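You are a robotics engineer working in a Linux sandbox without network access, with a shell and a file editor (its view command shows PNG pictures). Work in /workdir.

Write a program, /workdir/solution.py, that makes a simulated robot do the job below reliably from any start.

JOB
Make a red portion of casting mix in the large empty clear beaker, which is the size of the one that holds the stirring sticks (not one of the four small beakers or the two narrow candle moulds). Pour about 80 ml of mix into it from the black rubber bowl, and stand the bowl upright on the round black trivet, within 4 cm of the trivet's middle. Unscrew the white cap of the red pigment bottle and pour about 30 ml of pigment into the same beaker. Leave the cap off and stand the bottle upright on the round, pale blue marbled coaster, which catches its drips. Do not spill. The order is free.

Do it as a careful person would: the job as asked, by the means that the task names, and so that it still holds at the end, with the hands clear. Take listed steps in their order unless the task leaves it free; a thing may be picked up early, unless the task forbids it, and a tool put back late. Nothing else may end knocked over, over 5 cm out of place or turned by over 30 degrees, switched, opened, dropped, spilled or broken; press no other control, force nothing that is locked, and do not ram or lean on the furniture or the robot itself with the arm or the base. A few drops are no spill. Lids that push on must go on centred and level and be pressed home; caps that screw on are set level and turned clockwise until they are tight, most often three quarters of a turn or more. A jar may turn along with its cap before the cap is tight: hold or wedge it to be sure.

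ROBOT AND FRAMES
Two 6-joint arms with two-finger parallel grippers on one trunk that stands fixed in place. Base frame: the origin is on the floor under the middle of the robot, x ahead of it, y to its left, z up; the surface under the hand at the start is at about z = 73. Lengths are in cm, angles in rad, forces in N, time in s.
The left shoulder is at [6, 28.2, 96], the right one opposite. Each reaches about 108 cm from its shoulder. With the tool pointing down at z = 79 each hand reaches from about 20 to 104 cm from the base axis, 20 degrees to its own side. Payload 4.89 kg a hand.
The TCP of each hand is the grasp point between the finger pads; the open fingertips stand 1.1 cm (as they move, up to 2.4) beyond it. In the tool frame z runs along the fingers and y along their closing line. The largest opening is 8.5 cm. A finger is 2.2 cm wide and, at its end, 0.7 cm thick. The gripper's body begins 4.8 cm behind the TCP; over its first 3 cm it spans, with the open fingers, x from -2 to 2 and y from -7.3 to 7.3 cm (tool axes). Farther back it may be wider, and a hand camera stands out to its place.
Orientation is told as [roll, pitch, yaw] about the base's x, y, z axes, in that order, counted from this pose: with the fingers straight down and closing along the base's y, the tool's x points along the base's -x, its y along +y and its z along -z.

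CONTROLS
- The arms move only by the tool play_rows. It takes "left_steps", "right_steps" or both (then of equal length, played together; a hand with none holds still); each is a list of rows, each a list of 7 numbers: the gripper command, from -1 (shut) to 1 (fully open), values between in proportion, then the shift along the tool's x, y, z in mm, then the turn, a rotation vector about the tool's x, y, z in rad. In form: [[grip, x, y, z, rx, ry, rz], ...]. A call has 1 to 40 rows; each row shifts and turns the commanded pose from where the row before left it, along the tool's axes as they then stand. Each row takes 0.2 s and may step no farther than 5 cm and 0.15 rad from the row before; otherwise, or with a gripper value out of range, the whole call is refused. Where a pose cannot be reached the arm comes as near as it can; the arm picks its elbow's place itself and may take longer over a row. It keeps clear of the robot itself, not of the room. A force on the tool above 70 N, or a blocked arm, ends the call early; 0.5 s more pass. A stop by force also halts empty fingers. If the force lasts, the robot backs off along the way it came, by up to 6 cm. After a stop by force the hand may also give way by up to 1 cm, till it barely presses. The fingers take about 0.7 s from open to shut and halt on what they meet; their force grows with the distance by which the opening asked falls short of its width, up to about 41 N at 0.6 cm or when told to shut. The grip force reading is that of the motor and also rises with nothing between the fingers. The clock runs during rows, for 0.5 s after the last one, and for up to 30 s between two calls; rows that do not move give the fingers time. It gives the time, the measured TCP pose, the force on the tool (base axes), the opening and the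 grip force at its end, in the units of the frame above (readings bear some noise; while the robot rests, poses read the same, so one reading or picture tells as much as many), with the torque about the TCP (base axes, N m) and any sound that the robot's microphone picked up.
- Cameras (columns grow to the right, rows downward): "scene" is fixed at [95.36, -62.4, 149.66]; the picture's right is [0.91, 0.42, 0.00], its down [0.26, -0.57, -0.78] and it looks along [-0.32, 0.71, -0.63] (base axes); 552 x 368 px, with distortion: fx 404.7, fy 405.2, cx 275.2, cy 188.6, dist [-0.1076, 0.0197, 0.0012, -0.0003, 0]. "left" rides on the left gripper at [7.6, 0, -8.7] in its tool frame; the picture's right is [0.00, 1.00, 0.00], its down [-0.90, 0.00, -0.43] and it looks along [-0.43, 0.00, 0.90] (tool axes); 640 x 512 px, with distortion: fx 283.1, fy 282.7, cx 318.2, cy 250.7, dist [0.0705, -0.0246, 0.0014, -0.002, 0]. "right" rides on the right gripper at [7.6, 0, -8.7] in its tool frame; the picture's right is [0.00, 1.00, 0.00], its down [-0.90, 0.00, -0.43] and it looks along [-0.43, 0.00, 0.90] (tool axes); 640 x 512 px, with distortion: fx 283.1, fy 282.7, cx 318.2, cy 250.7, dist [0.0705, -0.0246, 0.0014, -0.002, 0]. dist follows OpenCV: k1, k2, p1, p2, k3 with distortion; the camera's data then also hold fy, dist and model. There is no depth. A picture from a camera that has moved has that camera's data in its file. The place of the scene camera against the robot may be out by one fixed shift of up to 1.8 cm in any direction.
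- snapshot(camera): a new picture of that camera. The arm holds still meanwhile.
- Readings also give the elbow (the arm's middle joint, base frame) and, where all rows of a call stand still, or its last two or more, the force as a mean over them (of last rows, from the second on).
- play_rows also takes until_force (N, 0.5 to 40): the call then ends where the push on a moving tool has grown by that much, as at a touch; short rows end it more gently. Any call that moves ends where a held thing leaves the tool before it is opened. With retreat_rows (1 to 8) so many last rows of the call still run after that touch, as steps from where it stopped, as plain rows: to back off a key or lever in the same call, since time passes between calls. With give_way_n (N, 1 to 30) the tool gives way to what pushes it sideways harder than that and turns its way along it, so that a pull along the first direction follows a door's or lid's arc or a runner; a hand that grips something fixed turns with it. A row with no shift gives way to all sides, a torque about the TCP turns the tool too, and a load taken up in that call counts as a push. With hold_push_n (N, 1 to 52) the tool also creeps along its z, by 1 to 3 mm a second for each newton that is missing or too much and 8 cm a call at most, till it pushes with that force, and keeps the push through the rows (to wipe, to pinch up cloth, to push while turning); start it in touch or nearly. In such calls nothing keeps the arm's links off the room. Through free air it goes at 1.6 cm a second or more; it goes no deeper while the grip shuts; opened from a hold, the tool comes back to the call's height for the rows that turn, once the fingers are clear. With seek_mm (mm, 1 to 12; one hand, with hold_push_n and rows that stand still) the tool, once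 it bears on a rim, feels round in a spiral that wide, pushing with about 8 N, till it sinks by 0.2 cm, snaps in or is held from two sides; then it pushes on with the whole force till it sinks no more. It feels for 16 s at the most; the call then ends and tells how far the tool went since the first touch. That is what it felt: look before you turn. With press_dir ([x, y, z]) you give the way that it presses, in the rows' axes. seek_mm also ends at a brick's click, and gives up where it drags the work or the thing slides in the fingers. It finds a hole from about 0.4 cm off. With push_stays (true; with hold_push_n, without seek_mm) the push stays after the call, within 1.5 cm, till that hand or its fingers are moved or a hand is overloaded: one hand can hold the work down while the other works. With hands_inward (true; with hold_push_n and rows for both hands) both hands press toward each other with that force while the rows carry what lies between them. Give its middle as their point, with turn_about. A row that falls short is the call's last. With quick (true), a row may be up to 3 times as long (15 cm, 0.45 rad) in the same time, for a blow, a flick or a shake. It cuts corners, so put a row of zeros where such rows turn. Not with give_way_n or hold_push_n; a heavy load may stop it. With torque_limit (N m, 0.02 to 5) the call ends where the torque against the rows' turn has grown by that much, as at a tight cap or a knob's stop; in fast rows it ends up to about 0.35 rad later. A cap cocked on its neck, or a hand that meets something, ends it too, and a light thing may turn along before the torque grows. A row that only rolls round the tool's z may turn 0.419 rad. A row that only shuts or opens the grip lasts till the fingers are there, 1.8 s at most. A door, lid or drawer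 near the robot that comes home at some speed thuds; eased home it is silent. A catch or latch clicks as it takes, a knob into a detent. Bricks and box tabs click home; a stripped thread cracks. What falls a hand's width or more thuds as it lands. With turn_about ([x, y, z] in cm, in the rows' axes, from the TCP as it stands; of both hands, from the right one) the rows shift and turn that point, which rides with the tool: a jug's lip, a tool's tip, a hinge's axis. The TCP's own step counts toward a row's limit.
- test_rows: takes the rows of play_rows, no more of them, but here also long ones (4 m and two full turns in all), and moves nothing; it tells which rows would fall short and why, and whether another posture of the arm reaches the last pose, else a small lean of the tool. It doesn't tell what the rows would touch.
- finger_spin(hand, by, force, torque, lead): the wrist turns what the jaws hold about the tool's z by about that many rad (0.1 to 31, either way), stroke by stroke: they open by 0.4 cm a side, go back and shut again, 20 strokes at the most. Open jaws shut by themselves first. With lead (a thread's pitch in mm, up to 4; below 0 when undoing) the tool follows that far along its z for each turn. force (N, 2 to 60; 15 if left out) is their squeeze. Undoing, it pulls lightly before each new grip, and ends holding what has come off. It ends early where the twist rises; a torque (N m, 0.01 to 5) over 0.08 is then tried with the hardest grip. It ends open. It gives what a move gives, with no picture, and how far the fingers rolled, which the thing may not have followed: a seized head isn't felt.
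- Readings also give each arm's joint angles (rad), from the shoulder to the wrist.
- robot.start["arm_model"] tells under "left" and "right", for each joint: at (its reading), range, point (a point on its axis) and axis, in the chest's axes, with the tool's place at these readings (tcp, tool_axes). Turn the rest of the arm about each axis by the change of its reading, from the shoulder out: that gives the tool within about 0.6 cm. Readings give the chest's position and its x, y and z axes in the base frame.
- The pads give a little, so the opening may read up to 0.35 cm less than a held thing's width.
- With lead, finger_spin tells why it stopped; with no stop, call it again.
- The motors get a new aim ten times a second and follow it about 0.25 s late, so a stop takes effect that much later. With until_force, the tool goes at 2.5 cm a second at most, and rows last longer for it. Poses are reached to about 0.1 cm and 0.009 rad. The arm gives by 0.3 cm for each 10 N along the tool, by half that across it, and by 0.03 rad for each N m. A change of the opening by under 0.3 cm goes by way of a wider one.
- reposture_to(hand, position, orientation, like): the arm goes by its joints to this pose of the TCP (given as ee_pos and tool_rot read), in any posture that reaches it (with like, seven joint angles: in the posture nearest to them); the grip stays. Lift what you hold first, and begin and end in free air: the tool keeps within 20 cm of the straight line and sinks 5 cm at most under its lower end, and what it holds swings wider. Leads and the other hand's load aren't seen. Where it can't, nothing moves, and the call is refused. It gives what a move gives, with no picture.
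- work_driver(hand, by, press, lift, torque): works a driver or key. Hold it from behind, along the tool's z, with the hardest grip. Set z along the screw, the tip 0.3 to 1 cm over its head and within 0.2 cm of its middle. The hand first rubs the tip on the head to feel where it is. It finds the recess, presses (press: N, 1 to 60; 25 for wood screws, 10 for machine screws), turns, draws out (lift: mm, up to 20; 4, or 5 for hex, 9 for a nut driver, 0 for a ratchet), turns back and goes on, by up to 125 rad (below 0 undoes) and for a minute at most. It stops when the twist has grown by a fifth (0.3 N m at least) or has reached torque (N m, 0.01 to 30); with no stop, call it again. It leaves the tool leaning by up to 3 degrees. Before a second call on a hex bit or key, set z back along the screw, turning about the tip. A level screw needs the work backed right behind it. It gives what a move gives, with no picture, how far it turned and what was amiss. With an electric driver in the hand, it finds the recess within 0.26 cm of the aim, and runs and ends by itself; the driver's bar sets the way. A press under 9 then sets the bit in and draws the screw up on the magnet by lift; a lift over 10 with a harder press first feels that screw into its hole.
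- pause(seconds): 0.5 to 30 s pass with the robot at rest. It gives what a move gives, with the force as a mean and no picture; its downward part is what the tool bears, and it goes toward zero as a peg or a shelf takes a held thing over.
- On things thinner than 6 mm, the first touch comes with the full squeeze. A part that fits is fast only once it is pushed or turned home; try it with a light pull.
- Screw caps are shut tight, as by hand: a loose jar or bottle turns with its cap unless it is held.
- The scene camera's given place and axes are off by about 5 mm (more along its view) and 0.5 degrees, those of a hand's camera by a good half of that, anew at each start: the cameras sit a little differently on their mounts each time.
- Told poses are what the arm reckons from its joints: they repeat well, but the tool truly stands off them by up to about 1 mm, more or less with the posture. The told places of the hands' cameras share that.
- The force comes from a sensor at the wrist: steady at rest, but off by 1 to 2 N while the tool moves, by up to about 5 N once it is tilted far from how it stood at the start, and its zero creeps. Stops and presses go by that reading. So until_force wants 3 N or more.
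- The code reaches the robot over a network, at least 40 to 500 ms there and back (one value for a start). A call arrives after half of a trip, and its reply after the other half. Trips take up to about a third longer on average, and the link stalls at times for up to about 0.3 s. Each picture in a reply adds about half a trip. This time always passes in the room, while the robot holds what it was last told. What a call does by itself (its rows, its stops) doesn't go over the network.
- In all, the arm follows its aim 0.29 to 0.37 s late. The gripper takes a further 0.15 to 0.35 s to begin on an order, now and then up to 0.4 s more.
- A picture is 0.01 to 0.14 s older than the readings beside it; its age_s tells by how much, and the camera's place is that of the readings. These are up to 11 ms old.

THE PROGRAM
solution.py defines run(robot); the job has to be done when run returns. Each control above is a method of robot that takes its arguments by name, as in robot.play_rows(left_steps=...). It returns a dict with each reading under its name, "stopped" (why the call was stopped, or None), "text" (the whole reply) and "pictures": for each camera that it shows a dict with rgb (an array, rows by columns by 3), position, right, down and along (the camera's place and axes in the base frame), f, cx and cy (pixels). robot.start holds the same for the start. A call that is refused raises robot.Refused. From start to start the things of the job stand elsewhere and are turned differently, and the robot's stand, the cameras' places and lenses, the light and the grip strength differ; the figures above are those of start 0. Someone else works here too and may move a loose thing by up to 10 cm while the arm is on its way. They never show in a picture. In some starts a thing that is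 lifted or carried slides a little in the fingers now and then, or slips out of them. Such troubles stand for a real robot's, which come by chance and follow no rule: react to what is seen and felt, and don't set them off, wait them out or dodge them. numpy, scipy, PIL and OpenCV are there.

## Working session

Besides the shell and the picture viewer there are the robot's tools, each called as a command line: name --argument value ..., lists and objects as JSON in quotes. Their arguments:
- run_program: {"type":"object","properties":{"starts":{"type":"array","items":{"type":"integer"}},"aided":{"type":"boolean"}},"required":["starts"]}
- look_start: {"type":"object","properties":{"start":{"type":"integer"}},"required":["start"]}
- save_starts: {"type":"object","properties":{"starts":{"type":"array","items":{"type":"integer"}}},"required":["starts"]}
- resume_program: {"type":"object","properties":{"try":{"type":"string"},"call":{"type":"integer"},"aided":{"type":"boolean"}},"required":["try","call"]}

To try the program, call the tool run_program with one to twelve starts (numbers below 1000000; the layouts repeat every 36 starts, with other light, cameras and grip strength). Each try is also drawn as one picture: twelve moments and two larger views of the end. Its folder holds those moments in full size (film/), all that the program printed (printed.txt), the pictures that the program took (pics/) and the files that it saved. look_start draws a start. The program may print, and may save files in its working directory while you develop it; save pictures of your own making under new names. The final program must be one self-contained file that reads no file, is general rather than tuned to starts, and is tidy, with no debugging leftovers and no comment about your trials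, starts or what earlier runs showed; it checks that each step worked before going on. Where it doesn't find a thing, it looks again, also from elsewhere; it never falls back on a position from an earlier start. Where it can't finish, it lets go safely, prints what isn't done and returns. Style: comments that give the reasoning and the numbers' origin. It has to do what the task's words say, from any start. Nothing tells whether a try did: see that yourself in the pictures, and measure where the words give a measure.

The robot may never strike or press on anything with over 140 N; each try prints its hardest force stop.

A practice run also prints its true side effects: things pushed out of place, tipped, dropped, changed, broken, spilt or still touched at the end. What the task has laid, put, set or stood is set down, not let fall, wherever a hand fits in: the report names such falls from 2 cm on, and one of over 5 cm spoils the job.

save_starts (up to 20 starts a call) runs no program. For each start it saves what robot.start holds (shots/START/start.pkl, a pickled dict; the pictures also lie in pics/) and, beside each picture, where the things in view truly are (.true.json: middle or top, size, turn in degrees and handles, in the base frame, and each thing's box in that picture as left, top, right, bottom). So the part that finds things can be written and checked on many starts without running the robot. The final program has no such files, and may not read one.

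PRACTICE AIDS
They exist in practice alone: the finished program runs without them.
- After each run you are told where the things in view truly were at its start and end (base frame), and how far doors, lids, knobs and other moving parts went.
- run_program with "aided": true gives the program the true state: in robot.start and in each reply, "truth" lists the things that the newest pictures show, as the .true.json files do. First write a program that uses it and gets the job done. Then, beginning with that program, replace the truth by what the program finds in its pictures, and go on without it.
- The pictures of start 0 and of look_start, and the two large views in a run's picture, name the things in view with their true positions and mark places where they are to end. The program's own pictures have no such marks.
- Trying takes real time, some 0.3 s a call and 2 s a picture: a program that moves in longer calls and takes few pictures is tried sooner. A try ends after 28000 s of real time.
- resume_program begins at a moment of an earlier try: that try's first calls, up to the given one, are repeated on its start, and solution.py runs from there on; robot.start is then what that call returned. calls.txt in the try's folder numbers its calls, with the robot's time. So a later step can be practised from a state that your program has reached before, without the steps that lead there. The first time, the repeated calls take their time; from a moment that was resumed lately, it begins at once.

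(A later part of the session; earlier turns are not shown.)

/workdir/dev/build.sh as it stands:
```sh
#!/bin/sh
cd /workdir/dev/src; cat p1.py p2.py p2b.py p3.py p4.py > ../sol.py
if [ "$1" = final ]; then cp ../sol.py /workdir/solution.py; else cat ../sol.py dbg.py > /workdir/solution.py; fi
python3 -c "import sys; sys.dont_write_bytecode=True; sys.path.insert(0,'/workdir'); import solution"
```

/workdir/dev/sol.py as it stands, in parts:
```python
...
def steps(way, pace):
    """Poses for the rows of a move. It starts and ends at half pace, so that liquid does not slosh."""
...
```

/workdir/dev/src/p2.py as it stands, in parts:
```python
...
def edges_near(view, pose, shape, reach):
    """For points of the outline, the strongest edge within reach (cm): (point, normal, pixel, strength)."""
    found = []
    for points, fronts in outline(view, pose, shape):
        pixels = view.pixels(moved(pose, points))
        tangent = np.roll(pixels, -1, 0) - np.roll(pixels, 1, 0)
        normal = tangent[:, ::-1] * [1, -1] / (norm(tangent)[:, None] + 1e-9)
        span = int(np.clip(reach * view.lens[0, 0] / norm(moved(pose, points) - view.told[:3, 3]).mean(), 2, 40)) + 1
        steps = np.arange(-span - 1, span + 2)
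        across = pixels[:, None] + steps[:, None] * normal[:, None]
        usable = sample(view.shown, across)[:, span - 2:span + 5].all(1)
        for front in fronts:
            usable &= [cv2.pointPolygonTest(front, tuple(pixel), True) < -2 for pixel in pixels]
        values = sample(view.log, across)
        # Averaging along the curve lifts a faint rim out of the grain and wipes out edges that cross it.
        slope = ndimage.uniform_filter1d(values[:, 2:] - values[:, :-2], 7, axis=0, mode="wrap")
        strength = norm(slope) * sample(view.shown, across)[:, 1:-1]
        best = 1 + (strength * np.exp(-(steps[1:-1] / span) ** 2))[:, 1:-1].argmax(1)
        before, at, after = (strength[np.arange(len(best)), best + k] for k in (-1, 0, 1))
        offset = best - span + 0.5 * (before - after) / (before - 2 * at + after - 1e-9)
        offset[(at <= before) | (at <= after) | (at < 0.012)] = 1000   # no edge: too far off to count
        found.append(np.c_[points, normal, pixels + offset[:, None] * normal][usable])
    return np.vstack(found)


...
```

```bash
cd /workdir/dev; cat src/p3.py
```

```text
# ------------------------------------------------------------ the arm's body

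# Lengths as robot.start["arm_model"] gives them, for the right arm; the left one is its mirror image.
SHOULDER = np.array([6.0, -42.0, 96.0])
UPPER_ARM, FOREARM, WRIST_ASIDE, WRIST_LINK, WRIST_TO_TCP = 42.5, 39.2, 13.4, 10.0, 24.2
# The joints' ranges, cut to where the arm keeps off the trunk and the wrist off its singular pose.
JOINTS_LOW = np.array([-2.0, -0.9, 0.0, -1.0, 0.3, -3.0])
JOINTS_HIGH = np.array([2.0, 1.9, 2.75, 4.6, 2.85, 3.0])
BLOCKED = -10.0    # the room of a pose that cannot be reached
AMPLE = 4.0        # more room than this is no better


def solve_arm(hand, pose):
    """The joint angles for a tool pose, and balls (x, y, z, radius) that wrap the arm; None out of reach."""
    mirror = np.array([1, -SIDE[hand], 1])
    tool_x, tool_z, tcp = pose[:3, [0, 2, 3]].T * mirror
    wrist = tcp - WRIST_TO_TCP * tool_z - SHOULDER
    if norm(wrist[:2]) < WRIST_ASIDE + 5:
        return None
    swing = np.arctan2(wrist[1], wrist[0]) - np.arcsin(WRIST_ASIDE / norm(wrist[:2]))
    out, aside = np.array([[np.cos(swing), np.sin(swing), 0], [-np.sin(swing), np.cos(swing), 0]])
    slant = np.arctan2(-tool_z[2], tool_z @ out)
    link = np.sin(slant) * out + np.cos(slant) * Z
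    hinge = wrist - WRIST_LINK * link - WRIST_ASIDE * aside
    if norm(hinge) > UPPER_ARM + FOREARM - 0.3:
        return None
    bend = np.arccos(max(-1, (hinge @ hinge - UPPER_ARM ** 2 - FOREARM ** 2) / (2 * UPPER_ARM * FOREARM)))
    lean = np.arctan2(hinge @ out, hinge[2]) - np.arctan2(FOREARM * np.sin(bend), UPPER_ARM + FOREARM * np.cos(bend))
    joints = np.array([swing, lean, bend, lean + bend + np.pi / 2 - slant, np.arccos(tool_z @ aside),
                       np.arctan2(np.linalg.det([tool_x, link, tool_z]), -link @ tool_x)])
    if (joints < JOINTS_LOW).any() or (joints > JOINTS_HIGH).any():
        return None
    elbow, step = UPPER_ARM * (np.sin(lean) * out + np.cos(lean) * Z), WRIST_ASIDE * aside
    # The links (from, to, radius, number of balls), as thick as test_rows finds them where the two arms meet.
    # The housings of the elbow and the wrist run on past their joints.
    links = [(0 * step, step, 6.5, 3), (step, elbow + step, 6, 7), (0.9 * elbow + step, elbow + 1.3 * step, 8, 2),
             (elbow, hinge, 4.8, 8), (hinge - 2 * aside, hinge + step, 4.8, 3),
             (hinge + step - 2 * link, wrist, 4.3, 3), (wrist - 2 * tool_z, wrist + 4 * tool_z, 4.3, 2)]
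    return joints, np.array([[*(SHOULDER + a + (b - a) * k / (n - 1)) * mirror, radius]
                             for a, b, radius, n in links for k in range(n)])


def hand_balls(pose, width):
    """Balls that wrap the gripper, its camera and the box on its back, as the other hand's camera shows them."""
    y = width / 2
    finger = [(y + 0.4, 0.6, 1.2), (y + 0.5, -1.2, 1.2), (y + 1.3, -3.2, 1.9), (y / 2 + 3.3, -6.3, 2.0), (2.5, -7, 2.3)]
    balls = np.array([(0, side * y, z, radius) for y, z, radius in finger for side in (1, -1)]
                     + [(0, 0, -10.5, 3.9), (0, 0, -14, 3.9), (0, 0, -18, 4.7),
                        (8.3, 0, -10.1, 2.0), (5.5, 0, -11, 1.7), (-3.8, 0, -10.4, 2.5)])
    return np.c_[moved(pose, balls[:, :3]), balls[:, 3]]


def limbs(balls):
    """The arm's balls among these: the gripper's are smaller."""
    return balls[balls[:, 3] > 4]


def underside(balls):
    return (balls[:, 2] - balls[:, 3]).min()


def gap(balls, others):
    return (cdist(balls[:, :3], others[:, :3]) - balls[:, 3:] - others[:, 3]).min()


def gap_to_posts(balls, posts):
    """The least distance from balls to upright cylinders (x, y, radius, top)."""
    posts = np.array(list(posts)).reshape(-1, 4)
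    beside, over = cdist(balls[:, :2], posts[:, :2]) - posts[:, 2], balls[:, 2:3] - posts[:, 3]
    distance = np.hypot(np.maximum(beside, 0), np.maximum(over, 0)) + np.minimum(np.maximum(beside, over), 0)
    return (distance - balls[:, 3:]).min(initial=99)


def arm_balls(hand, pose, width):
    arm = solve_arm(hand, pose)
    return np.vstack([hand_balls(pose, width)] + ([arm[1]] if arm else []))


# An idle arm waits high up on its own side.
PARKED = {hand: shift(45, 50 * SIDE[hand], 107) @ pitched(90) for hand in HANDS}
PARKED_BALLS = {hand: arm_balls(hand, PARKED[hand], WIDEST) for hand in HANDS}


# ------------------------------------------------------------- the vessels

@dataclass
class Load:
    """How a thing is held."""
    name: str
    grasps: list        # tool poses in its frame, the best liked first
    opening: float      # of the jaws on the way in
    thickness: tuple    # the range of the opening's reading when it is held
    balls: list         # (x, y, z, radius) that wrap it


@dataclass
class Vessel(Load):
    """A load that is poured from, toward its x."""
    rest: str           # what it is stood on in the end
    leeway: float       # how far from that thing's middle
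    portion: float      # ml to pour
    lip: tuple          # the point of its rim over which the liquid runs
    fall: float         # the lip's height over the beaker's rim that leaves its wall 1 cm clear of the rim
    # These two follow from its shape and how full it is. They size the dips; the beaker's level decides.
    onset: float        # the tilt at which the liquid reaches the lip
    ml_per_degree: float


# The bowl is wider than the jaws, so its rim is pinched, the fingers along its wall, which leans out by
# 14.5 degrees. Leaning the hand along the rim lets it reach a far beaker.
BOWL = Vessel(
    name="bowl", opening=3.5, thickness=(EMPTY, 1.3),
    grasps=[shift(-6.25, 0, 7.75 + abs(lean) / 100) @ turn(-14.5 * Y) @ turn(side * Z) @ pitched(90 - lean)
            for lean in (0, 20, -20, 35, -35) for side in (90, -90)],
    balls=[(0, 0, 4.5, 5.3)] + [(*point, 2.4) for point in rings([(4.6, 7.4)], 10)],
    rest="trivet", leeway=3.0, portion=80, lip=(6.45, 0, 8.75), fall=3.3, onset=42.8, ml_per_degree=8.8)
# The bottle is gripped round its body, from above at a slant. The fingers stop short of its axis, since they
# come forward as they shut, and go as low as keeps the palm off its top and the camera off the table.
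# Gripping it askew to the pour lets it reach a far beaker.
BOTTLE = Vessel(
    name="bottle", opening=WIDEST, thickness=(6.2, 7.2),
    grasps=[turn(skew * Z) @ shift(-0.4, 0, height) @ pitched(pitch)
            for skew in (0, 30, -30, 50, -50) for pitch, height in ((55, 5.8), (45, 5.2), (35, 4.8))],
    balls=[(0, 0, 2.4, 3.9), (0, 0, 5, 3.7), (0, 0, 8.6, 2.4)],
    rest="coaster", leeway=1.2, portion=30, lip=(1.7, 0, 10.0), fall=4.0, onset=77.0, ml_per_degree=4.8)
CAPPED = replace(BOTTLE, name="capped bottle", grasps=[shift(z=0.4) @ grasp for grasp in BOTTLE.grasps[:3]])
# The fingertips end at the cap's lower edge.
CAP = Load(name="cap", opening=5.6, thickness=(3.8, 4.5), grasps=[shift(z=2.25) @ pitched(90)],
           balls=[(0, 0, 0.8, 2.3)])
CAP_GRASP = shift(z=8.75) @ CAP.grasps[0]    # in the bottle's frame
# While the cap is turned the holding hand lies flat enough to leave the other hand room over it.
STEADYING = shift(-0.5, 0, 4.8) @ pitched(35)
STROKE = 30     # degrees to either side; farther, and the fingers would meet the holding hand
WAY_IN = shift(-2, 0, 8)    # from here a hand comes in: over a vessel's top, and along the bowl's wall
# The watching hand's camera is 22 cm from the beaker and 12 cm up, and looks 20 degrees down.
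WATCHING = shift(-10.5, 0, 11.2) @ pitched(45)
BRINK = 8    # degrees short of the onset at which a vessel waits over the beaker


def tilted(vessel, degrees):
    """The vessel's pose in the beaker's frame. As it tips, its lip closes in on a point just short of the axis."""
    away = max(0.0, 1 - degrees / (vessel.onset - BRINK))
    return (shift(-1.0 - 4 * away, 0, 9.8 + vessel.fall + 7 * away)
            @ turn(degrees * Y) @ shift(*-np.array(vessel.lip)))


def headings(pose, step=15):
    return [shift(*pose[:3, 3]) @ turn(degrees * Z) for degrees in range(0, 360, step)]


# ---------------------------------------------------------------- planning

class Planner:
    """Chooses the poses and ways that leave the arms the most room."""

    def __init__(self):
        self.places = {}     # the job's things: name -> pose of its foot
        self.clutter = []    # all else that stands about, as cylinders
        self.chance = 0.0    # the share of a choice left to the dice, so that a plan that fails is not kept to
        self.dice = np.random.default_rng(0)

    def post(self, name):
        radius, height = np.vstack(SHAPES[name]).max(0)
        return (*self.places[name][:2, 3], radius, self.places[name][2, 3] + height)

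    def top(self, name):
        x, y, _, z = self.post(name)
        return shift(x, y, z)

    def room(self, hand, poses, width, close=(), load=None):
        """The least room (cm) along these poses, and the balls swept. Things in close are neared on purpose."""
        swept, last = [], None
        for pose in poses:
            arm = solve_arm(hand, pose)
            if arm is None or (last is not None and abs(arm[0] - last).max() > 2):
                return BLOCKED, None
            last, gripper = arm[0], hand_balls(pose, width)
            if gap(gripper, arm[1][:-8]) < 2:    # the last eight balls are the wrist's
                return BLOCKED, None
            swept += [arm[1], gripper]
        body = swept = np.vstack(swept)
        if load is not None:
            swept = np.vstack([body] + [np.c_[moved(pose, load[:, :3]), load[:, 3]] for pose in poses])
        posts = self.clutter + [self.post(name) for name in self.places if name not in close]
        # The trunk's beam runs under both shoulders.
        beam = [(6, y, 12, 81) for y in range(-50, 51, 10)]
        return min(gap_to_posts(swept, posts + beam), underside(limbs(body)) - TABLE,
                   gap(swept, PARKED_BALLS[OTHER[hand]]) - 1), swept

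    def worth(self, room, hand, pose):
        """Room counts until it is ample; beyond that, an arm near the middle of its ranges is preferred."""
        if room == BLOCKED:
            return room
        joints = solve_arm(hand, pose)[0]
        # A nearly straight elbow leaves no reach for corrections, which counts like a want of room.
        useful = min(room, AMPLE, 7 * joints[2])
        return useful - self.chance * self.dice.random() * max(useful, 0) + 0.02 * min(room, 10) - 0.05 * abs(joints[5])

    def stand(self, hand, vessel, grasp, place, close=()):
        """The best heading for taking the vessel up at a place, or putting it down there: (worth, pose)."""
        def rate(pose):
            room, _ = self.room(hand, [pose @ WAY_IN @ grasp, pose @ grasp], vessel.opening, (vessel.name, *close))
            return self.worth(room, hand, pose @ grasp), pose
        return best(map(rate, headings(place, 10)))

    def pair(self, hand, first, second):
        """The best two of (pose, tool pose, room, swept), for this hand and the other: (worth, pose, pose)."""
        def shortlist(hand, options):
            rated = [(self.worth(room, hand, tool), pose, swept) for pose, tool, room, swept in options]
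            return [option for option in rated if option[0] > -1]
        top = (BLOCKED, None, None)
        for (a, pose_a, swept_a), (b, pose_b, swept_b) in itertools.product(shortlist(hand, first),
                                                                             shortlist(OTHER[hand], second)):
            worth = 0.9 * min(a, b) + 0.1 * max(a, b)
            if worth > top[0]:
                top = best([top, (min(worth, gap(swept_a, swept_b) - 1), pose_a, pose_b)])
        return top

    def pouring(self, hand, vessel, grasp):
        """The beaker's frames for the hand that pours and the hand that watches: (worth, pose, pose)."""
        steepest = vessel.onset + vessel.portion / vessel.ml_per_degree + 5
        pours, watches = [], []
        for frame in headings(self.places["beaker"]):
            tools = [frame @ tilted(vessel, degrees) @ grasp for degrees in np.linspace(0, steepest, 4)]
            pours.append((frame, tools[-1], *self.room(hand, tools, vessel.thickness[1], ("beaker", vessel.name),
                                                       load_balls(vessel, grasp))))
            tools = [shift(z=10) @ frame @ WATCHING, frame @ WATCHING]
            watches.append((frame, tools[-1], *self.room(OTHER[hand], tools, WIDEST, (vessel.name,))))
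        return self.pair(hand, pours, watches)

    def uncapping(self, place):
        """The hand that holds the bottle, and the bottle's frames for it and the other: (worth, hand, pose, pose)."""
        options = [(BLOCKED, None, None, None)]
        for hand, frame in itertools.product(HANDS, headings(place, 10)):
            tools = [frame @ WAY_IN @ STEADYING, frame @ STEADYING]
            room, _ = self.room(hand, tools, WIDEST, (CAPPED.name,))
            if room < -1:
                continue
            holder = arm_balls(hand, tools[-1], WIDEST)
            for turned in (frame @ turn(180 * Z), frame.copy()):
                strokes = [turned @ turn(degrees * Z) @ CAP_GRASP for degrees in (-STROKE, STROKE)]
                free, swept = self.room(OTHER[hand], strokes + [shift(z=12) @ strokes[-1], shift(z=12) @ strokes[0]],
                                        CAP.opening, (CAPPED.name,))
                if free > -1:
                    # The two grippers work close together, but always alike; so each is checked against the other arm.
                    between = min(gap(holder, limbs(swept)), gap(limbs(holder), swept)) - 1.5
                    options.append((min(self.worth(min(room, between), hand, tools[-1]),
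                                        self.worth(free, OTHER[hand], strokes[0])), hand, frame, turned))
        return best(options)

    def free_spots(self, leave_out):
        """Bare places between the job's things, hence surely on the table; the barest first, 6 cm apart."""
        hull = cv2.convexHull(np.array([pose[:2, 3] for pose in self.places.values()], np.float32))
        posts = np.array(self.clutter + [self.post(name) for name in self.places if name != leave_out])
        grid = np.array([spot for spot in itertools.product(range(30, 95, 2), range(-46, 47, 2))
                         if cv2.pointPolygonTest(hull, spot, True) > -2]).reshape(-1, 2)
        bare, spots = (cdist(grid, posts[:, :2]) - posts[:, 2]).min(1), []
        for k in np.argsort(-bare):
            spot = shift(*grid[k], TABLE)
            if bare[k] > 5 and all(apart(spot, other) >= 6 for other in spots):
                spots.append(spot)
        return spots

    def cap_spot(self, hand):
        """A place for the cap, rather away from the beaker, round which both hands will work: (worth, pose)."""
        options = [self.stand(hand, CAP, CAP.grasps[0], spot) for spot in self.free_spots(CAP.name)[:8]]
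        return best([(worth + 0.02 * min(25, apart(pose, self.places["beaker"])), pose) for worth, pose in options]
                    + [(BLOCKED, None)])

    def raised(self, hand, pose, load, floor):
        """The pose lifted until hand and load are over floor, and drawn in where that is out of reach."""
        balls = hand_balls(pose, WIDEST)
        if load is not None:
            balls = np.vstack([balls, np.c_[moved(pose, load[:, :3]), load[:, 3]]])
        pose = shift(z=max(0, floor - underside(balls))) @ pose
        inward = SHOULDER[:2] * [1, -SIDE[hand]] - pose[:2, 3]
        for _ in range(8):
            if solve_arm(hand, pose) is None:
                pose = shift(*inward / norm(inward)) @ pose
        return pose

    def route(self, hand, start, goal, width, load, close, other):
        """A way up, across and down, as (room, legs); other are the balls of the other arm."""
        top = (BLOCKED, None)
        for floor, detour, extra in itertools.product((TABLE + 17, TABLE + 25, TABLE + 35),
                                                      ((0, 0), (-12, 0), (15, 0), (0, 15), (0, -15)), (0, 1)):
            high, over = self.raised(hand, start, load, floor), self.raised(hand, goal, load, floor)
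            legs = [leg(start, high), leg(high, over, detour, extra), leg(over, goal)]
            poses = [way(part) for way, count in zip(legs, (3, 16, 3)) for part in np.linspace(0, 1, count)]
            room, swept = self.room(hand, poses[1:-1], width, close, load)
            if room > top[0]:
                top = best([top, (min(room, gap(swept, other) - 1), legs)])
            if top[0] > 2:
                break
        return top


def feasible(plan, purpose):
    """What a plan chose, if it leaves any room. The balls are generous, so a slight overlap is no touch."""
    if plan[0] < -0.5:
        raise Blocked(f"there is no room to {purpose}")
    return plan[1:]


def load_balls(load, grasp):
    balls = np.array(load.balls, float)
    return np.c_[moved(inv(grasp), balls[:, :3]), balls[:, 3]]


def leg(start, goal, detour=(0, 0), long_way=False):
    """The pose along a move, as a function of 0..1. The turn about the vertical is kept apart from the
    rest, so that what is upright at both ends stays so, and so that it can go the other way round."""
    quaternion = Rotation.from_matrix(goal[:3, :3] @ start[:3, :3].T).as_quat()
    swing = (np.degrees(2 * np.arctan2(quaternion[2], quaternion[3])) + 180) % 360 - 180
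    rest = turn_of(inv(start) @ turn(-swing * Z) @ goal)
    swing -= long_way * np.copysign(360, swing)

    def at(part):
        pose = turn(part * swing * Z) @ start @ turn(part * rest)
        pose[:3, 3] = start[:3, 3] + part * (goal[:3, 3] - start[:3, 3]) + 4 * part * (1 - part) * np.r_[detour, 0]
        return pose
    return at
```

```bash
cd /workdir/dev; sed -n 1,260p src/p4.py
```

```text
# ------------------------------------------------------------------ moving

# Paces as (cm, degrees) a row.
FAST, CARRYING, CAREFUL, LIFTING, FEELING = (4.5, 8.0), (3.0, 6.0), (1.5, 3.0), (0.5, 3.0), (0.15, 1.0)


def steps(way, pace):
    """Poses for the rows of a move. It starts and ends at half pace, so that liquid does not slosh."""
    nudges = [inv(way(part)) @ way(part + 0.01) for part in (0, 0.5, 0.99)]
    length = 100 * max(max(norm(nudge[:3, 3]) / pace[0], norm(turn_of(nudge)) / pace[1]) for nudge in nudges)
    if length < 0.01:
        return []
    shares = np.cumsum([0.5] + [1] * int(length) + [0.5])
    return [way(part) for part in shares / shares[-1]]


class Arms:
    """The robot, in poses instead of rows."""

    def __init__(self, robot):
        self.robot, self.reply = robot, robot.start
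        self.opening = dict.fromkeys(HANDS, WIDEST)    # what the jaws were last told

    def pose(self, hand):
        pose = shift(*self.reply[f"{hand}_ee_pos"])
        pose[:3, :3] = Rotation.from_euler("xyz", self.reply[f"{hand}_tool_rot"]).as_matrix()
        return pose @ FINGERS_DOWN

    def width(self, hand):
        return self.reply[f"{hand}_grip_width"]

    def balls(self, hand):
        return arm_balls(hand, self.pose(hand), self.width(hand))

    def play(self, paths, settle=0, start=None, **options):
        """Takes each hand through its poses, then lets it settle for some rows. Returns why it stopped, if it did.

        Rows count from the commanded pose. In free air that is the measured one; else give it as start."""
        count = max(map(len, paths.values())) + settle
        rows = {}
        for hand, path in paths.items():
            poses = [self.pose(hand) if start is None else start, *path]
            poses += poses[-1:] * (count - len(path))
            nudges = [inv(a) @ b for a, b in zip(poses, poses[1:])]
            rows[f"{hand}_steps"] = [np.r_[2 * self.opening[hand] / WIDEST - 1, 10 * nudge[:3, 3],
                                           np.radians(turn_of(nudge))].tolist() for nudge in nudges]
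        for first in range(0, count, 40):
            self.reply = self.robot.play_rows(**{key: part[first:first + 40] for key, part in rows.items()}, **options)
            if self.reply["stopped"]:
                return self.reply["stopped"]
        return None

    def follow(self, paths, settle=2, **options):
        """Like play, for a move that has to get to its end."""
        stopped = self.play(paths, settle, **options)
        if stopped:
            raise Failed(f"a move was stopped: {stopped}")
        for hand, path in paths.items():
            if path:
                miss = inv(path[-1]) @ self.pose(hand)
                if norm(miss[:3, 3]) > 1.2 or norm(turn_of(miss)) > 4:
                    raise Failed(f"the {hand} hand did not get to its pose")

    def move(self, hand, *goals, pace=CAREFUL, **options):
        starts = (self.pose(hand), *goals)
        self.follow({hand: [pose for a, b in zip(starts, goals) for pose in steps(leg(a, b), pace)]}, **options)

    def jaws(self, hand, opening):
        self.opening[hand] = opening
        self.play({hand: []}, settle=1)

    def grips(self, hand, load):
        return load.thickness[0] < self.width(hand) < load.thickness[1]

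    def feel(self, hand, rise):
        """Creeps up or down by so many cm. Returns whether something held the hand back."""
        pose = self.pose(hand)
        # The force reads up to 2 N off while the tool moves.
        return bool(self.play({hand: steps(leg(pose, shift(z=rise) @ pose), FEELING)}, until_force=4))

    def wait(self, seconds):
        self.reply = self.robot.pause(seconds=seconds)


# ----------------------------------------------------------------- the job

# Stops (x, y, heading) of the left hand for looking the bench over; the right hand mirrors them. Together
# they show every place within reach in two pictures or more. The second round is for what the first misses.
SURVEYS = [[(49, 36, -75), (36, 20, -25), (31, 24, 0), (48, 36, 40), (64, 14, 0), (84, 16, 25), (82, 32, -70)],
           [(42, 16, 10), (58, 30, 15), (74, 15, -20), (80, 24, 50), (68, 38, -45)]]
BUMP = 12    # N; a hand that meets more than this on its way in has hit something


def again_if_moved(step):
    def persistent(*arguments):
        for _ in range(3):
            with contextlib.suppress(Moved):
                return step(*arguments)
        return step(*arguments)
    return persistent


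class Job:
    def __init__(self, robot):
        self.arms, self.planner = Arms(robot), Planner()
        self.places = self.planner.places
        self.cameras = {hand: Camera(np.eye(4)) for hand in HANDS}
        self.held = {}                                             # hand -> (load, the tool's pose in its frame)
        self.poured = {BOWL.name: 0.0, BOTTLE.name: 0.0}           # ml in the beaker
        self.measured_out = set()                                  # the vessels whose portion is poured
        self.stood = set()                                         # those that have been set down on their rest

    # -- looking

    def look(self, hand):
        view = View(self.arms.robot.snapshot(camera=hand)["pictures"][hand], self.cameras[hand])
        for part in finger_parts(self.arms.width(hand)):
            view.hide(moved(self.arms.pose(hand), part))
        return view

    def look_past_load(self, hand):
        view = self.look(hand)
        if hand in self.held:
            load, grasp = self.held[hand]
            view.hide(moved(self.arms.pose(hand) @ inv(grasp), rings(np.vstack(SHAPES[load.name]))), 4)
        return view

    def survey(self):
        """Looks the whole bench over with both hands, and notes where everything stands."""
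        views = []
        for stops in SURVEYS:
            self.arms.opening = dict.fromkeys(HANDS, WIDEST)
            for x, y, heading in stops:
                self.both({hand: shift(x, y * side, 105) @ turn(heading * side * Z) @ pitched(90)
                           for hand, side in SIDE.items()})
                views += [self.look(hand) for hand in HANDS]
            self.both(PARKED)
            missing = self.take_stock(Chart(views, (12, -75), (122, 75), 0.3))
            if not missing:
                return
        raise Failed(f"the {missing[0]} is nowhere to be seen standing")

    def take_stock(self, chart):
        """Finds the job's things and the clutter on the chart. Returns the names of those not found."""
        if not self.places:
            calibrate(chart, self.cameras.values())
        bottle = BOTTLE.name if BOTTLE.name in self.places else CAPPED.name
        found = {}
        for name in ("bowl", bottle, "beaker", "trivet", "coaster"):
            last = self.places.get(name)
            on_top = found.get({"trivet": "bowl", "coaster": bottle}.get(name))
            if last is not None and on_top is not None and apart(on_top, last) < 4:
                found[name] = last    # mostly hidden, and it was looked at just before it was covered
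            elif last is not None:
                found[name] = track(chart.views, name, last)
            if found.get(name) is None:
                found[name] = search(chart, name)
        missing = [name for name, place in found.items() if place is None]
        if not missing:
            self.places.update(found)
            self.places[BOTTLE.name if is_open(chart.views, found[bottle]) else CAPPED.name] = self.places.pop(bottle)
            # The scale's pan is hidden under the bowl at first.
            self.places.setdefault("scale", shift(*found["bowl"][:2, 3], TABLE))
            known = np.array([self.planner.post(name) for name in self.places if name != "scale"])
            self.planner.clutter = [post for post in find_clutter(chart)
                                    if (norm(known[:, :2] - post[:2]) > known[:, 2]).all()]
        return missing

    def in_place(self, name, view, least=SURE):
        """Whether a thing stands where it was last seen; if so, its place is refined."""
        place = confirm(view, name, self.places[name], least)
        if place is not None:
            self.places[name] = place
        return place is not None

    def approach(self, hand, name, frame, tool):
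        """Takes the hand to a pose in a thing's frame, and returns that frame as it is seen from there.

        The thing may have been moved meanwhile, so the hand looks from higher up before it comes down."""
        goal, close = frame @ tool, (name,) if name != "beaker" else ()
        back = (moved(goal, CAMERA) - frame[:3, 3]) * [1, 1, 0]

        def looks(height, *stands):
            """Views from those stands (cm back from the goal, degrees to the side) that the arm has room for."""
            for distance, degrees in stands:
                pose = shift(*moved(turn(degrees * Z), distance * back / norm(back))) @ goal
                with contextlib.suppress(Blocked):
                    self.travel(hand, self.planner.raised(hand, pose, self.load(hand), TABLE + height), close)
                    yield self.look_past_load(hand)

        first = next(looks(17, (7, 0), (7, 60), (7, -60), (3, 0), (0, 0)), None)
        if first is None:
            raise Blocked(f"there is no room to look at the {name}")
        if self.in_place(name, first):
            self.travel(hand, goal, close)
            if self.in_place(name, self.look_past_load(hand)):
                return shift(*(self.places[name] - frame)[:2, 3]) @ frame
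        views = list(itertools.islice(looks(24, (14, -50), (14, 50), (14, 0), (12, -100), (12, 100), (0, 0)), 3))
        place = track(views, name, self.places[name]) if views else None
        if place is None:
            raise Failed(f"the {name} is not where it stood")
        self.places[name] = place
        if apart(place, frame) > STILL:
            raise Moved(f"the {name} keeps being moved")
        self.travel(hand, goal, close)
        return shift(*(place - frame)[:2, 3]) @ frame

    def regauge(self, hand, *others):
        """Looks how the load lies in the fingers, where it settles and may slide. Returns whether it was seen."""
        load, grasp = self.held[hand]
        if self.arms.width(hand) < EMPTY:
            raise Failed(f"the {load.name} has slipped out of the fingers")
        grasp = in_hand([self.look(hand), *others], load.name, self.arms.pose(hand), grasp)
        if grasp is not None:
            self.held[hand] = load, grasp
        return grasp is not None

    def check_hold(self, hand, *others):
        seen, (load, grasp) = self.regauge(hand, *others), self.held[hand]
        # The pads overlap what they hold by some 2.5 cm; with half of that gone, it had better be taken anew.
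        if not (seen and self.arms.grips(hand, load) and grasp[2, 3] < load.grasps[0][2, 3] + 1.3):
            raise Failed(f"the {load.name} lies badly in the fingers")

    # -- getting about

    def both(self, goals):
        self.arms.follow({hand: steps(leg(self.arms.pose(hand), goals[hand]), FAST) for hand in HANDS}, settle=1)

    def load(self, hand):
        return load_balls(*self.held[hand]) if hand in self.held else None

    def travel(self, hand, goal, close=()):
        pace = FAST
        if hand in self.held:
            pace, close = CARRYING, (*close, self.held[hand][0].name)
        legs, = feasible(self.planner.route(hand, self.arms.pose(hand), goal, self.arms.width(hand), self.load(hand),
                                            close, self.arms.balls(OTHER[hand])), f"move the {hand} arm")
        self.arms.follow({hand: [pose for way in legs for pose in steps(way, pace)]})

    def park(self, hand):
        if norm((self.arms.pose(hand) - PARKED[hand])[:3, 3]) > 2:
            self.travel(hand, PARKED[hand])

    # -- taking and putting

    def choose_grasp(self, load, place, pour=False):
        """The way to take a load, pour from it and put it down at the place: (worth, hand, grasp)."""
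        options = []
        for rank, grasp in enumerate(load.grasps):
            for hand in HANDS:
                worths = [self.planner.stand(hand, load, grasp, at)[0] for at in (self.places[load.name], place)]
                if pour and min(worths) > 0:
                    worths.append(self.planner.pouring(hand, load, grasp)[0])
                options.append((min(worths) + 0.05 * np.mean(worths) - 0.05 * rank, hand, grasp))
            if best(options)[0] > 2.5:
                break
        return best(options)
```

```bash
cd /workdir/dev; sed -n 261,520p src/p4.py
```

```text
    def seize(self, hand, load, frame, grasp):
        """Shuts the jaws on a standing thing. Returns its frame as it was seen."""
        self.park(OTHER[hand])
        self.arms.opening[hand] = load.opening
        frame = self.approach(hand, load.name, frame, WAY_IN @ grasp)
        self.arms.move(hand, frame @ WAY_IN @ grasp, frame @ grasp, until_force=BUMP)
        self.arms.jaws(hand, 0)
        if not self.arms.grips(hand, load):
            raise Failed(f"the jaws missed the {load.name}")
        return frame

    def release(self, hand, load, frame):
        self.arms.jaws(hand, load.opening)
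        self.arms.move(hand, frame @ WAY_IN @ inv(frame) @ self.arms.pose(hand))

    @again_if_moved
    def pick(self, hand, load, grasp):
        frame, = feasible(self.planner.stand(hand, load, grasp, self.places[load.name]), f"take the {load.name}")
        frame = self.seize(hand, load, frame, grasp)
        self.held[hand], self.places[load.name] = (load, grasp), frame
        self.arms.move(hand, shift(z=3) @ frame @ grasp, pace=LIFTING)
        self.check_hold(hand)

    def set_down(self, hand, frame, sure=False):
        """Lowers the load until what is under it bears it, and lets go. Unless its hold is sure, it may hang lower."""
        (load, grasp), height = self.held[hand], 2 if sure else 6
        self.arms.move(hand, shift(z=height) @ frame @ grasp, until_force=BUMP)
        if not self.arms.feel(hand, -height - 2):
            raise Failed(f"nothing was felt under the {load.name}")
        del self.held[hand]
        self.places[load.name] = frame
        self.release(hand, load, frame)

    def put_at(self, hand, place):
        load, grasp = self.held[hand]
        frame, = feasible(self.planner.stand(hand, load, grasp, place), f"put the {load.name} down")
        self.travel(hand, frame @ WAY_IN @ grasp)
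        self.regauge(hand)
        self.set_down(hand, frame)

    @again_if_moved
    def put_on_rest(self, hand):
        vessel, grasp = self.held[hand]
        frame, = feasible(self.planner.stand(hand, vessel, grasp, self.planner.top(vessel.rest)),
                          f"reach the {vessel.rest}")
        frame = self.approach(hand, vessel.rest, frame, shift(z=1) @ WAY_IN @ grasp)
        self.set_down(hand, frame, sure=self.regauge(hand))

    # -- pouring

    def tilt(self, hand, frame):
        axis = (inv(frame) @ self.arms.pose(hand) @ inv(self.held[hand][1]))[:3, 2]
        return np.degrees(np.arctan2(axis[0], axis[2]))

    def tip(self, hand, frame, degrees, per_row):
        (vessel, grasp), first = self.held[hand], self.tilt(hand, frame)
        poses = [frame @ tilted(vessel, angle) @ grasp
                 for angle in np.linspace(first, degrees, int(abs(degrees - first) / per_row) + 2)]
        self.arms.follow({hand: steps(leg(self.arms.pose(hand), poses[0]), CAREFUL) + poses[1:]})

    def gauge(self, watcher):
        """Checks that the beaker is still there. Returns the view of it, and the ml in it."""
        self.arms.wait(1.5)    # for the last drops to fall and the surface to calm
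        view, expected = self.look(watcher), sum(self.poured.values())
        if not self.in_place("beaker", view, LIKELY):
            raise Moved("the beaker keeps being moved")
        level = read_level(view, self.places["beaker"], expected) if expected else None
        return view, expected if level is None else level

    def measure_out(self, hand, frame):
        """Tips the vessel in a few dips, each a little farther, and has the other hand read the level between."""
        vessel, _ = self.held[hand]
        name, brink, rate = vessel.name, vessel.onset - BRINK, vessel.ml_per_degree
        self.tip(hand, frame, brink, 3.0)
        view, level = self.gauge(OTHER[hand])
        self.check_hold(hand, view)
        # Until something has run, the tilt is known to 3 degrees only. So the first dip stops 4 degrees
        # short of the portion, and the next ones feel their way by 1.5 degrees.
        degrees, running = vessel.onset + min(self.poured[name] / rate, vessel.portion / rate - 4 - 1.5), False
        for _ in range(10):
            lacking = (vessel.portion - self.poured[name]) / rate
            if lacking < 0.5:    # the arm is no finer than that
                print(f"Poured {self.poured[name]:.0f} ml from the {name}.")
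                self.measured_out.add(name)
                return
            farther = lacking if running else max(lacking - 4, 1.5)
            degrees += farther
            before, booked = level, self.poured[name]
            self.poured[name] += farther * rate    # this stands if the level cannot be read
            self.tip(hand, frame, degrees, 0.7)
            self.arms.wait(2.5)    # by then the stream has stopped
            self.tip(hand, frame, brink, 2.0)
            view, level = self.gauge(OTHER[hand])
            self.poured[name], running = booked + level - before, running or level - before > 4
            # If it has swung back in the fingers, the level may fall short for that; once made up for is enough.
            believed = self.tilt(hand, frame)
            self.check_hold(hand, view)
            degrees -= max(0, believed - self.tilt(hand, frame))
        raise Failed(f"too little runs out of the {name}")

    @again_if_moved
    def pour(self, hand):
        (vessel, grasp), watcher = self.held[hand], OTHER[hand]
        frame, seat = feasible(self.planner.pouring(hand, vessel, grasp), "pour")
        self.park(watcher)
        self.travel(hand, frame @ tilted(vessel, 0) @ grasp, ("beaker",))
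        frame[:3, 3] = self.approach(watcher, "beaker", seat, WATCHING)[:3, 3]
        self.check_hold(hand)
        try:
            self.measure_out(hand, frame)
        finally:
            self.tip(hand, frame, 0, 3.0)
        self.park(watcher)

    def serve(self, vessel):
        pour = vessel.name not in self.measured_out
        hand, grasp = feasible(self.choose_grasp(vessel, self.planner.top(vessel.rest), pour),
                               f"handle the {vessel.name}")
        self.pick(hand, vessel, grasp)
        if pour:
            self.pour(hand)
        self.put_on_rest(hand)
        self.stood.add(vessel.name)

    # -- the cap

    def make_room(self):
        """Stands the bottle on a barer spot if two hands have too little room where it is."""
        here = self.planner.uncapping(self.places[CAPPED.name])[0]
        if here > 1.5:
            return
        options = [(here + 0.5, None, None, None)]
        for spot in self.planner.free_spots(CAPPED.name)[:8]:
            worth, hand, grasp = self.choose_grasp(CAPPED, spot)
            options.append((min(worth + 1, self.planner.uncapping(spot)[0]), hand, grasp, spot))
            if options[-1][0] > 2.5:
                break
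        _, hand, grasp, spot = best(options)
        if hand:
            self.pick(hand, CAPPED, grasp)
            self.put_at(hand, spot)

    def unscrew(self, hand, frame):
        """Turns the cap stroke by stroke, until it follows a light pull."""
        self.arms.opening[hand] = CAP.opening
        self.travel(hand, shift(z=12) @ frame @ turn(-STROKE * Z) @ CAP_GRASP)
        # The holding fingers may have shifted the bottle, and a hand off the axis binds the thread.
        if not self.in_place(CAPPED.name, self.look(hand), LIKELY):
            raise Failed("the cap is not to be seen")
        frame[:3, 3] = self.places[CAPPED.name][:3, 3]
        back, forth = (frame @ turn(degrees * Z) @ CAP_GRASP for degrees in (-STROKE, STROKE))
        self.arms.move(hand, shift(z=3) @ back)
        self.arms.move(hand, back, until_force=BUMP)
        for _ in range(18):    # three full turns
            self.arms.jaws(hand, 0)
            if not self.arms.grips(hand, CAP):
                raise Failed("the jaws missed the cap")
            self.arms.follow({hand: steps(leg(back, forth), FAST)}, start=back, settle=0)
            if not self.arms.feel(hand, 2.5) and self.arms.grips(hand, CAP):
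                self.held[hand] = CAP, CAP.grasps[0]
                self.places[BOTTLE.name] = self.places.pop(CAPPED.name)
                return
            self.arms.jaws(hand, CAP.opening)
            self.arms.move(hand, back, pace=FAST, settle=0)
        raise Failed("the cap does not come off")

    def lay_cap(self, hand):
        frame, = feasible(self.planner.cap_spot(hand), "lay the cap down")
        self.travel(hand, shift(z=3) @ frame @ CAP.grasps[0])
        self.set_down(hand, frame, sure=True)

    @again_if_moved
    def uncap(self):
        self.make_room()
        holder, frame, turned = feasible(self.planner.uncapping(self.places[CAPPED.name]), "unscrew the cap")
        hand = OTHER[holder]
        frame = self.seize(holder, CAPPED, frame, STEADYING)
        self.unscrew(hand, turned)
        self.rise(hand)
        self.park(hand)
        self.release(holder, CAPPED, frame)
        self.park(holder)
        self.lay_cap(hand)

    # -- the whole

    def rise(self, hand):
        self.arms.move(hand, self.planner.raised(hand, self.arms.pose(hand), self.load(hand), TABLE + 20))

    def clear_away(self):
        """Takes both hands out of the way, the upper one first. What a setback has left in them is put down."""
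        self.arms.wait(1)    # for jaws that have lost their load to shut
        self.held = {hand: hold for hand, hold in self.held.items() if self.arms.width(hand) >= EMPTY}
        for hand in sorted(HANDS, key=lambda hand: -self.arms.pose(hand)[2, 3]):
            load, _ = self.held.get(hand, (None, None))
            if load is None and self.arms.opening[hand] == 0:
                self.arms.jaws(hand, min(WIDEST, self.arms.width(hand) + 2))
            self.rise(hand)
            if not isinstance(load, Vessel):    # parking would tip it
                self.park(hand)
        for hand, (load, _) in list(self.held.items()):
            if load is CAP:
                self.lay_cap(hand)
            else:
                self.put_at(hand, self.places[load.name])
            self.park(hand)

    def at_rest(self, vessel):
        return (vessel.name in self.stood and vessel.name in self.places
                and apart(self.places[vessel.name], self.places[vessel.rest]) <= vessel.leeway)

    def to_do(self):
        """What is left of the job, as (words, step). The bowl goes first: it stands in the way at the bottle."""
        left = []
        for vessel in (BOWL, BOTTLE):
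            if vessel is BOTTLE and vessel.name not in self.places:
                left.append(("unscrew the cap", self.uncap))
            serve = functools.partial(self.serve, vessel)
            if vessel.name not in self.measured_out:
                left.append((f"pour {vessel.portion - self.poured[vessel.name]:.0f} ml from the {vessel.name}", serve))
            if not self.at_rest(vessel):
                left.append((f"stand the {vessel.name} on the {vessel.rest}", serve))
        return left


def run(robot):
    job, setbacks = Job(robot), (Failed, robot.Refused)
    # Each round begins with a fresh look, which is also the check of the round before. Four do if all goes well.
    for _ in range(12):
        try:
            job.clear_away()
            job.survey()
            if not job.to_do():
                print("Done.")
                return
            _, step = job.to_do()[0]
            step()
        except setbacks as reason:
            print(f"Setback: {reason}")
            job.planner.chance += 0.06
    with contextlib.suppress(*setbacks):
        job.clear_away()
    for words, _ in job.to_do():
        print(f"Not done: {words}")
```

```bash
cd /workdir/dev; ./build.sh; nproc; (time OMP_NUM_THREADS=1 timeout 550 python3 ks.py "range(0,6)") 2>&1 | tail -20
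```

```text
2

real	0m23.668s
user	0m23.536s
sys	0m0.111s
```

```bash
cd /workdir/dev; cat src/dbg.py; cat rep.py; cat exp/f2.py
```

```text
# ======== development wrapper (not part of the final file)
import pickle, time, traceback, functools
_OUT=open('log.txt','w') if __name__!='solution' else None
def print(*a): _OUT.write(' '.join(map(str,a))+'\n'); _OUT.flush()
_LOG=[]; _JOB=[None]; _TRUTH=[None]
def _f(x):
    if isinstance(x,np.ndarray):
        if x.shape==(4,4): return 'P'+str(x[:3,3].round(2).tolist())+str(turn_of(x).round(1).tolist())
        return str(x.round(2).tolist()) if x.size<13 else 'arr'
    if isinstance(x,(float,np.floating)): return f'{x:.2f}'
    if isinstance(x,(tuple,list)): return '('+' '.join(_f(y) for y in x[:8])+')'
    if isinstance(x,(str,int,bool,type(None),np.bool_)): return str(x)
    return getattr(x,'name','')
def _trace(owner,name,enter=False):
    f=getattr(owner,name) if owner else globals()[name]
    @functools.wraps(f)
    def g(*a,**k):
        t=lambda: _JOB[0].arms.reply['clock']
        if enter: print(f'{t():.0f} > {name}',_f(a)); return f(*a,**k)
        r=f(*a,**k); print(f'{t():.0f}   {name}',_f(a),'->',_f(r)); return r
    if owner: setattr(owner,name,g)
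    else: globals()[name]=g
_init=Job.__init__
def _i(self,robot): _init(self,robot); _JOB[0]=self
Job.__init__=_i
class _Proxy:
    def __init__(s,r): s._r=r; s.start=r.start; s.Refused=r.Refused
    def __getattr__(s,n):
        f=getattr(s._r,n)
        def g(**k):
            r=f(**k); j=_JOB[0]
            if n=='snapshot':
                c=k['camera']; p=dict(r['pictures'][c]); st=[x.name for x in traceback.extract_stack() if x.name not in('g','look','<listcomp>','<module>')]
                p.update(cam=c,tag='/'.join(st[-2:]),TL=j.arms.pose('left'),TR=j.arms.pose('right'),w={h:j.arms.width(h) for h in HANDS},truth=r.get('truth'),clock=j.arms.reply['clock'],
                  places={a:b.copy() for a,b in j.places.items()},poured=dict(j.poured),clutter=list(j.planner.clutter),held={h:(v[0].name,v[1]) for h,v in j.held.items()},mount={h:(x.mount,x.grey) for h,x in j.cameras.items()})
                _LOG.append(p)
            elif n!='test_rows':
                if r.get('stopped'): print('      STOP',r['stopped'][:75],[(_f(np.array(r[h+'_ee_pos'])),_f(np.array(r[h+'_wrist_force'])),r[h+'_grip_width']) for h in HANDS if h+'_steps' in k])
                for line in r['text'].split('\n'):
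                    if any(w in line for w in('reach','sound','heard','slip','meet')): print('      TEXT',line[:300])
            return r
        return g
_settle=settle; _SH=[0]
def settle(*a):
    r=_settle(*a); _SH[0]=r[0]; return r
_confirm=confirm
def confirm(v,n,last,least):
    r=_confirm(v,n,last,least); print(f"{_JOB[0].arms.reply['clock']:.0f}   confirm pic{len(_LOG)-1} {n} {_SH[0]:.2f}",'NONE' if r is None else (r-last)[:2,3].round(2)); return r
_ts=Job.take_stock
def _t(self,chart):
    r=_ts(self,chart); print('    stock',r,' '.join(f"{n}{_f(p[:3,3])}{settle(chart.views,n,p)[0]:.2f}" for n,p in self.places.items() if n not in('scale','cap')),len(self.planner.clutter)); return r
Job.take_stock=_t
_rg=Job.regauge; _support=support; _SU=[]
def support(*a):
    _SU.append(_support(*a)); return _SU[-1]
def _r(self,hand,*o):
    g=self.held[hand][1]; r=_rg(self,hand,*o); D=inv(g)@self.held[hand][1]
    print(f"{self.arms.reply['clock']:.0f}   regauge pic{len(_LOG)-1} {len(o)+1}v {_SU[-7]:.2f} {_SU[-1]:.2f}",D[:3,3].round(2),turn_of(D).round(1),self.arms.width(hand),'' if r else 'NONE','SLID' if norm(D[:3,3])>.45 or norm(turn_of(D))>3 else ''); return r
Job.regauge=_r
_tip=Job.tip
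def _p(self,hand,frame,deg,per):
    if per<1: print('      dip',round(deg,1),'')
    return _tip(self,hand,frame,deg,per)
Job.tip=_p
_feas=feasible
def feasible(plan,purpose):
    if plan[0]<1.5: print('      tight',purpose,round(plan[0],2))
    return _feas(plan,purpose)
_trace(None,'read_level')
for _n in ('pick','put_at','put_on_rest','pour','uncap','lay_cap'): _trace(Job,_n,True)
_run=run
def run(robot):
    try: _run(_Proxy(robot))
    except Exception: print(traceback.format_exc()[-700:])
    pickle.dump(_LOG,open('shots.pkl','wb'))
    print('END',_JOB[0].arms.reply['clock'],{k:round(float(v),1) for k,v in _JOB[0].poured.items()})
import sys,glob,re
for d in sorted(glob.glob(f'/workdir/runs/{sys.argv[1]}*'),key=lambda d:int(d.split('start')[1])):
    out=[]; pour=''; strokes=0; low={}
    for l in open(d+'/log.txt'):
        l=' '.join(l.split())
        if m:=re.search(r'confirm pic(\d+) ([a-z ]*) (\d\.\d\d) ',l):
            if 'NONE' in l or float(m[3])<.45: out.append(l)
        elif l.startswith('dip'): pour+=' '+l.split()[1]+':'
        elif 'read_level' in l: pour+=l.split('->')[1].split('.')[0].strip().join(['' if pour.endswith(':') else ' (','' if pour.endswith(':') else ')'])
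        elif m:=re.search(r'regauge pic\d+ \dv (\S+) (\S+)',l):
            if 'NONE' in l or 'SLID' in l or max(float(m[1]),float(m[2]))<.45: out.append(l)
        elif l.startswith('stock'):
            if not l.startswith('stock []'): out.append(l[:60])
            for n,s in re.findall(r'([a-z]+)\[[^\]]+\](\d\.\d\d)',l):
                if float(s)<.42: out.append(f'stock {n} {s}')
        elif l.startswith('STOP'):
            if 'changed by as much' in l or 'changed by as muc' in l: strokes+=1
            else: out.append(l[:200])
        elif ' > ' in l:
            if 'put_at' in l: out.append('put_at')
        elif l.startswith('END'): end=l
        elif l!='Done.' and not l.startswith('Poured'): out.append(l[:200])
    print('==',d.split('/')[-1],end.replace("'",''),pour,'stops',strokes); 
    if out: print('   ',' | '.join(out[:int(sys.argv[2]) if len(sys.argv)>2 else 14]))

# recovery practice: opened jaws stand in for slips
_done=set(); _un=Job.unscrew; _ch=Job.check_hold; _lc=Job.lay_cap
def _mode(self): return int(self.places['scale'][0,3]+.5)//5%3
def _unscrew(self,hand,frame):
    _un(self,hand,frame)
    if 'u' in _done: return
    _done.add('u'); print('FAKE mode',_mode(self))
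    if _mode(self)==0: self.arms.jaws(hand,5.6); self.arms.move(hand,shift(z=4)@self.arms.pose(hand)); self.arms.jaws(hand,0); raise Failed('FAKE cap falls back')
    if _mode(self)==1: raise Failed('FAKE stop with cap')
    self.arms.move(hand,shift(z=8)@self.arms.pose(hand)); self.arms.jaws(hand,5.6); self.arms.jaws(hand,0); raise Failed('FAKE cap falls from 10 cm')
Job.unscrew=_unscrew
def _check(self,hand,*o):
    n=self.held[hand][0].name
    if n not in _done:
        _done.add(n); print('FAKE drop',n); self.arms.jaws(hand,self.arms.width(hand)+.6); self.arms.jaws(hand,0)
    return _ch(self,hand,*o)
Job.check_hold=_check
```

```bash
cd /workdir/dev; python3 - <<'E'
import re
p='src/p2.py'; s=open(p).read()
s=s.replace('the strongest edge within reach (cm): (point, normal, pixel, strength)."""','the strongest edge within reach (cm), as rows of point, normal, pixel."""')
s=s.replace('''        best = 1 + (strength * np.exp(-(steps[1:-1] / span) ** 2))[:, 1:-1].argmax(1)
        before, at, after = (strength[np.arange(len(best)), best + k] for k in (-1, 0, 1))
        offset = best - span''','''        peak = 1 + (strength * np.exp(-(steps[1:-1] / span) ** 2))[:, 1:-1].argmax(1)
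        before, at, after = (strength[np.arange(len(peak)), peak + k] for k in (-1, 0, 1))
        offset = peak - span''')
open(p,'w').write(s)
E
./build.sh; grep -n "peak" src/p2.py; ls /workdir/runs | sed 's/.*start//' | sort -n | uniq | tr '\n' ' '
```

```text
145:    def peaks(self, score, least, count=1):
189:        peak = 1 + (strength * np.exp(-(steps[1:-1] / span) ** 2))[:, 1:-1].argmax(1)
190:        before, at, after = (strength[np.arange(len(peak)), peak + k] for k in (-1, 0, 1))
191:        offset = peak - span + 0.5 * (before - after) / (before - 2 * at + after - 1e-9)
0 1 2 3 4 6 8 9 10 15 20 22 26 29 30 31 33 38 40 41 43 49 51 54 57 65 66 73 80 89 92 98 105 108 110 124 125 130 131 132 134 140 147 150 153 154 155 156 158 163 167 169 171 172 
```

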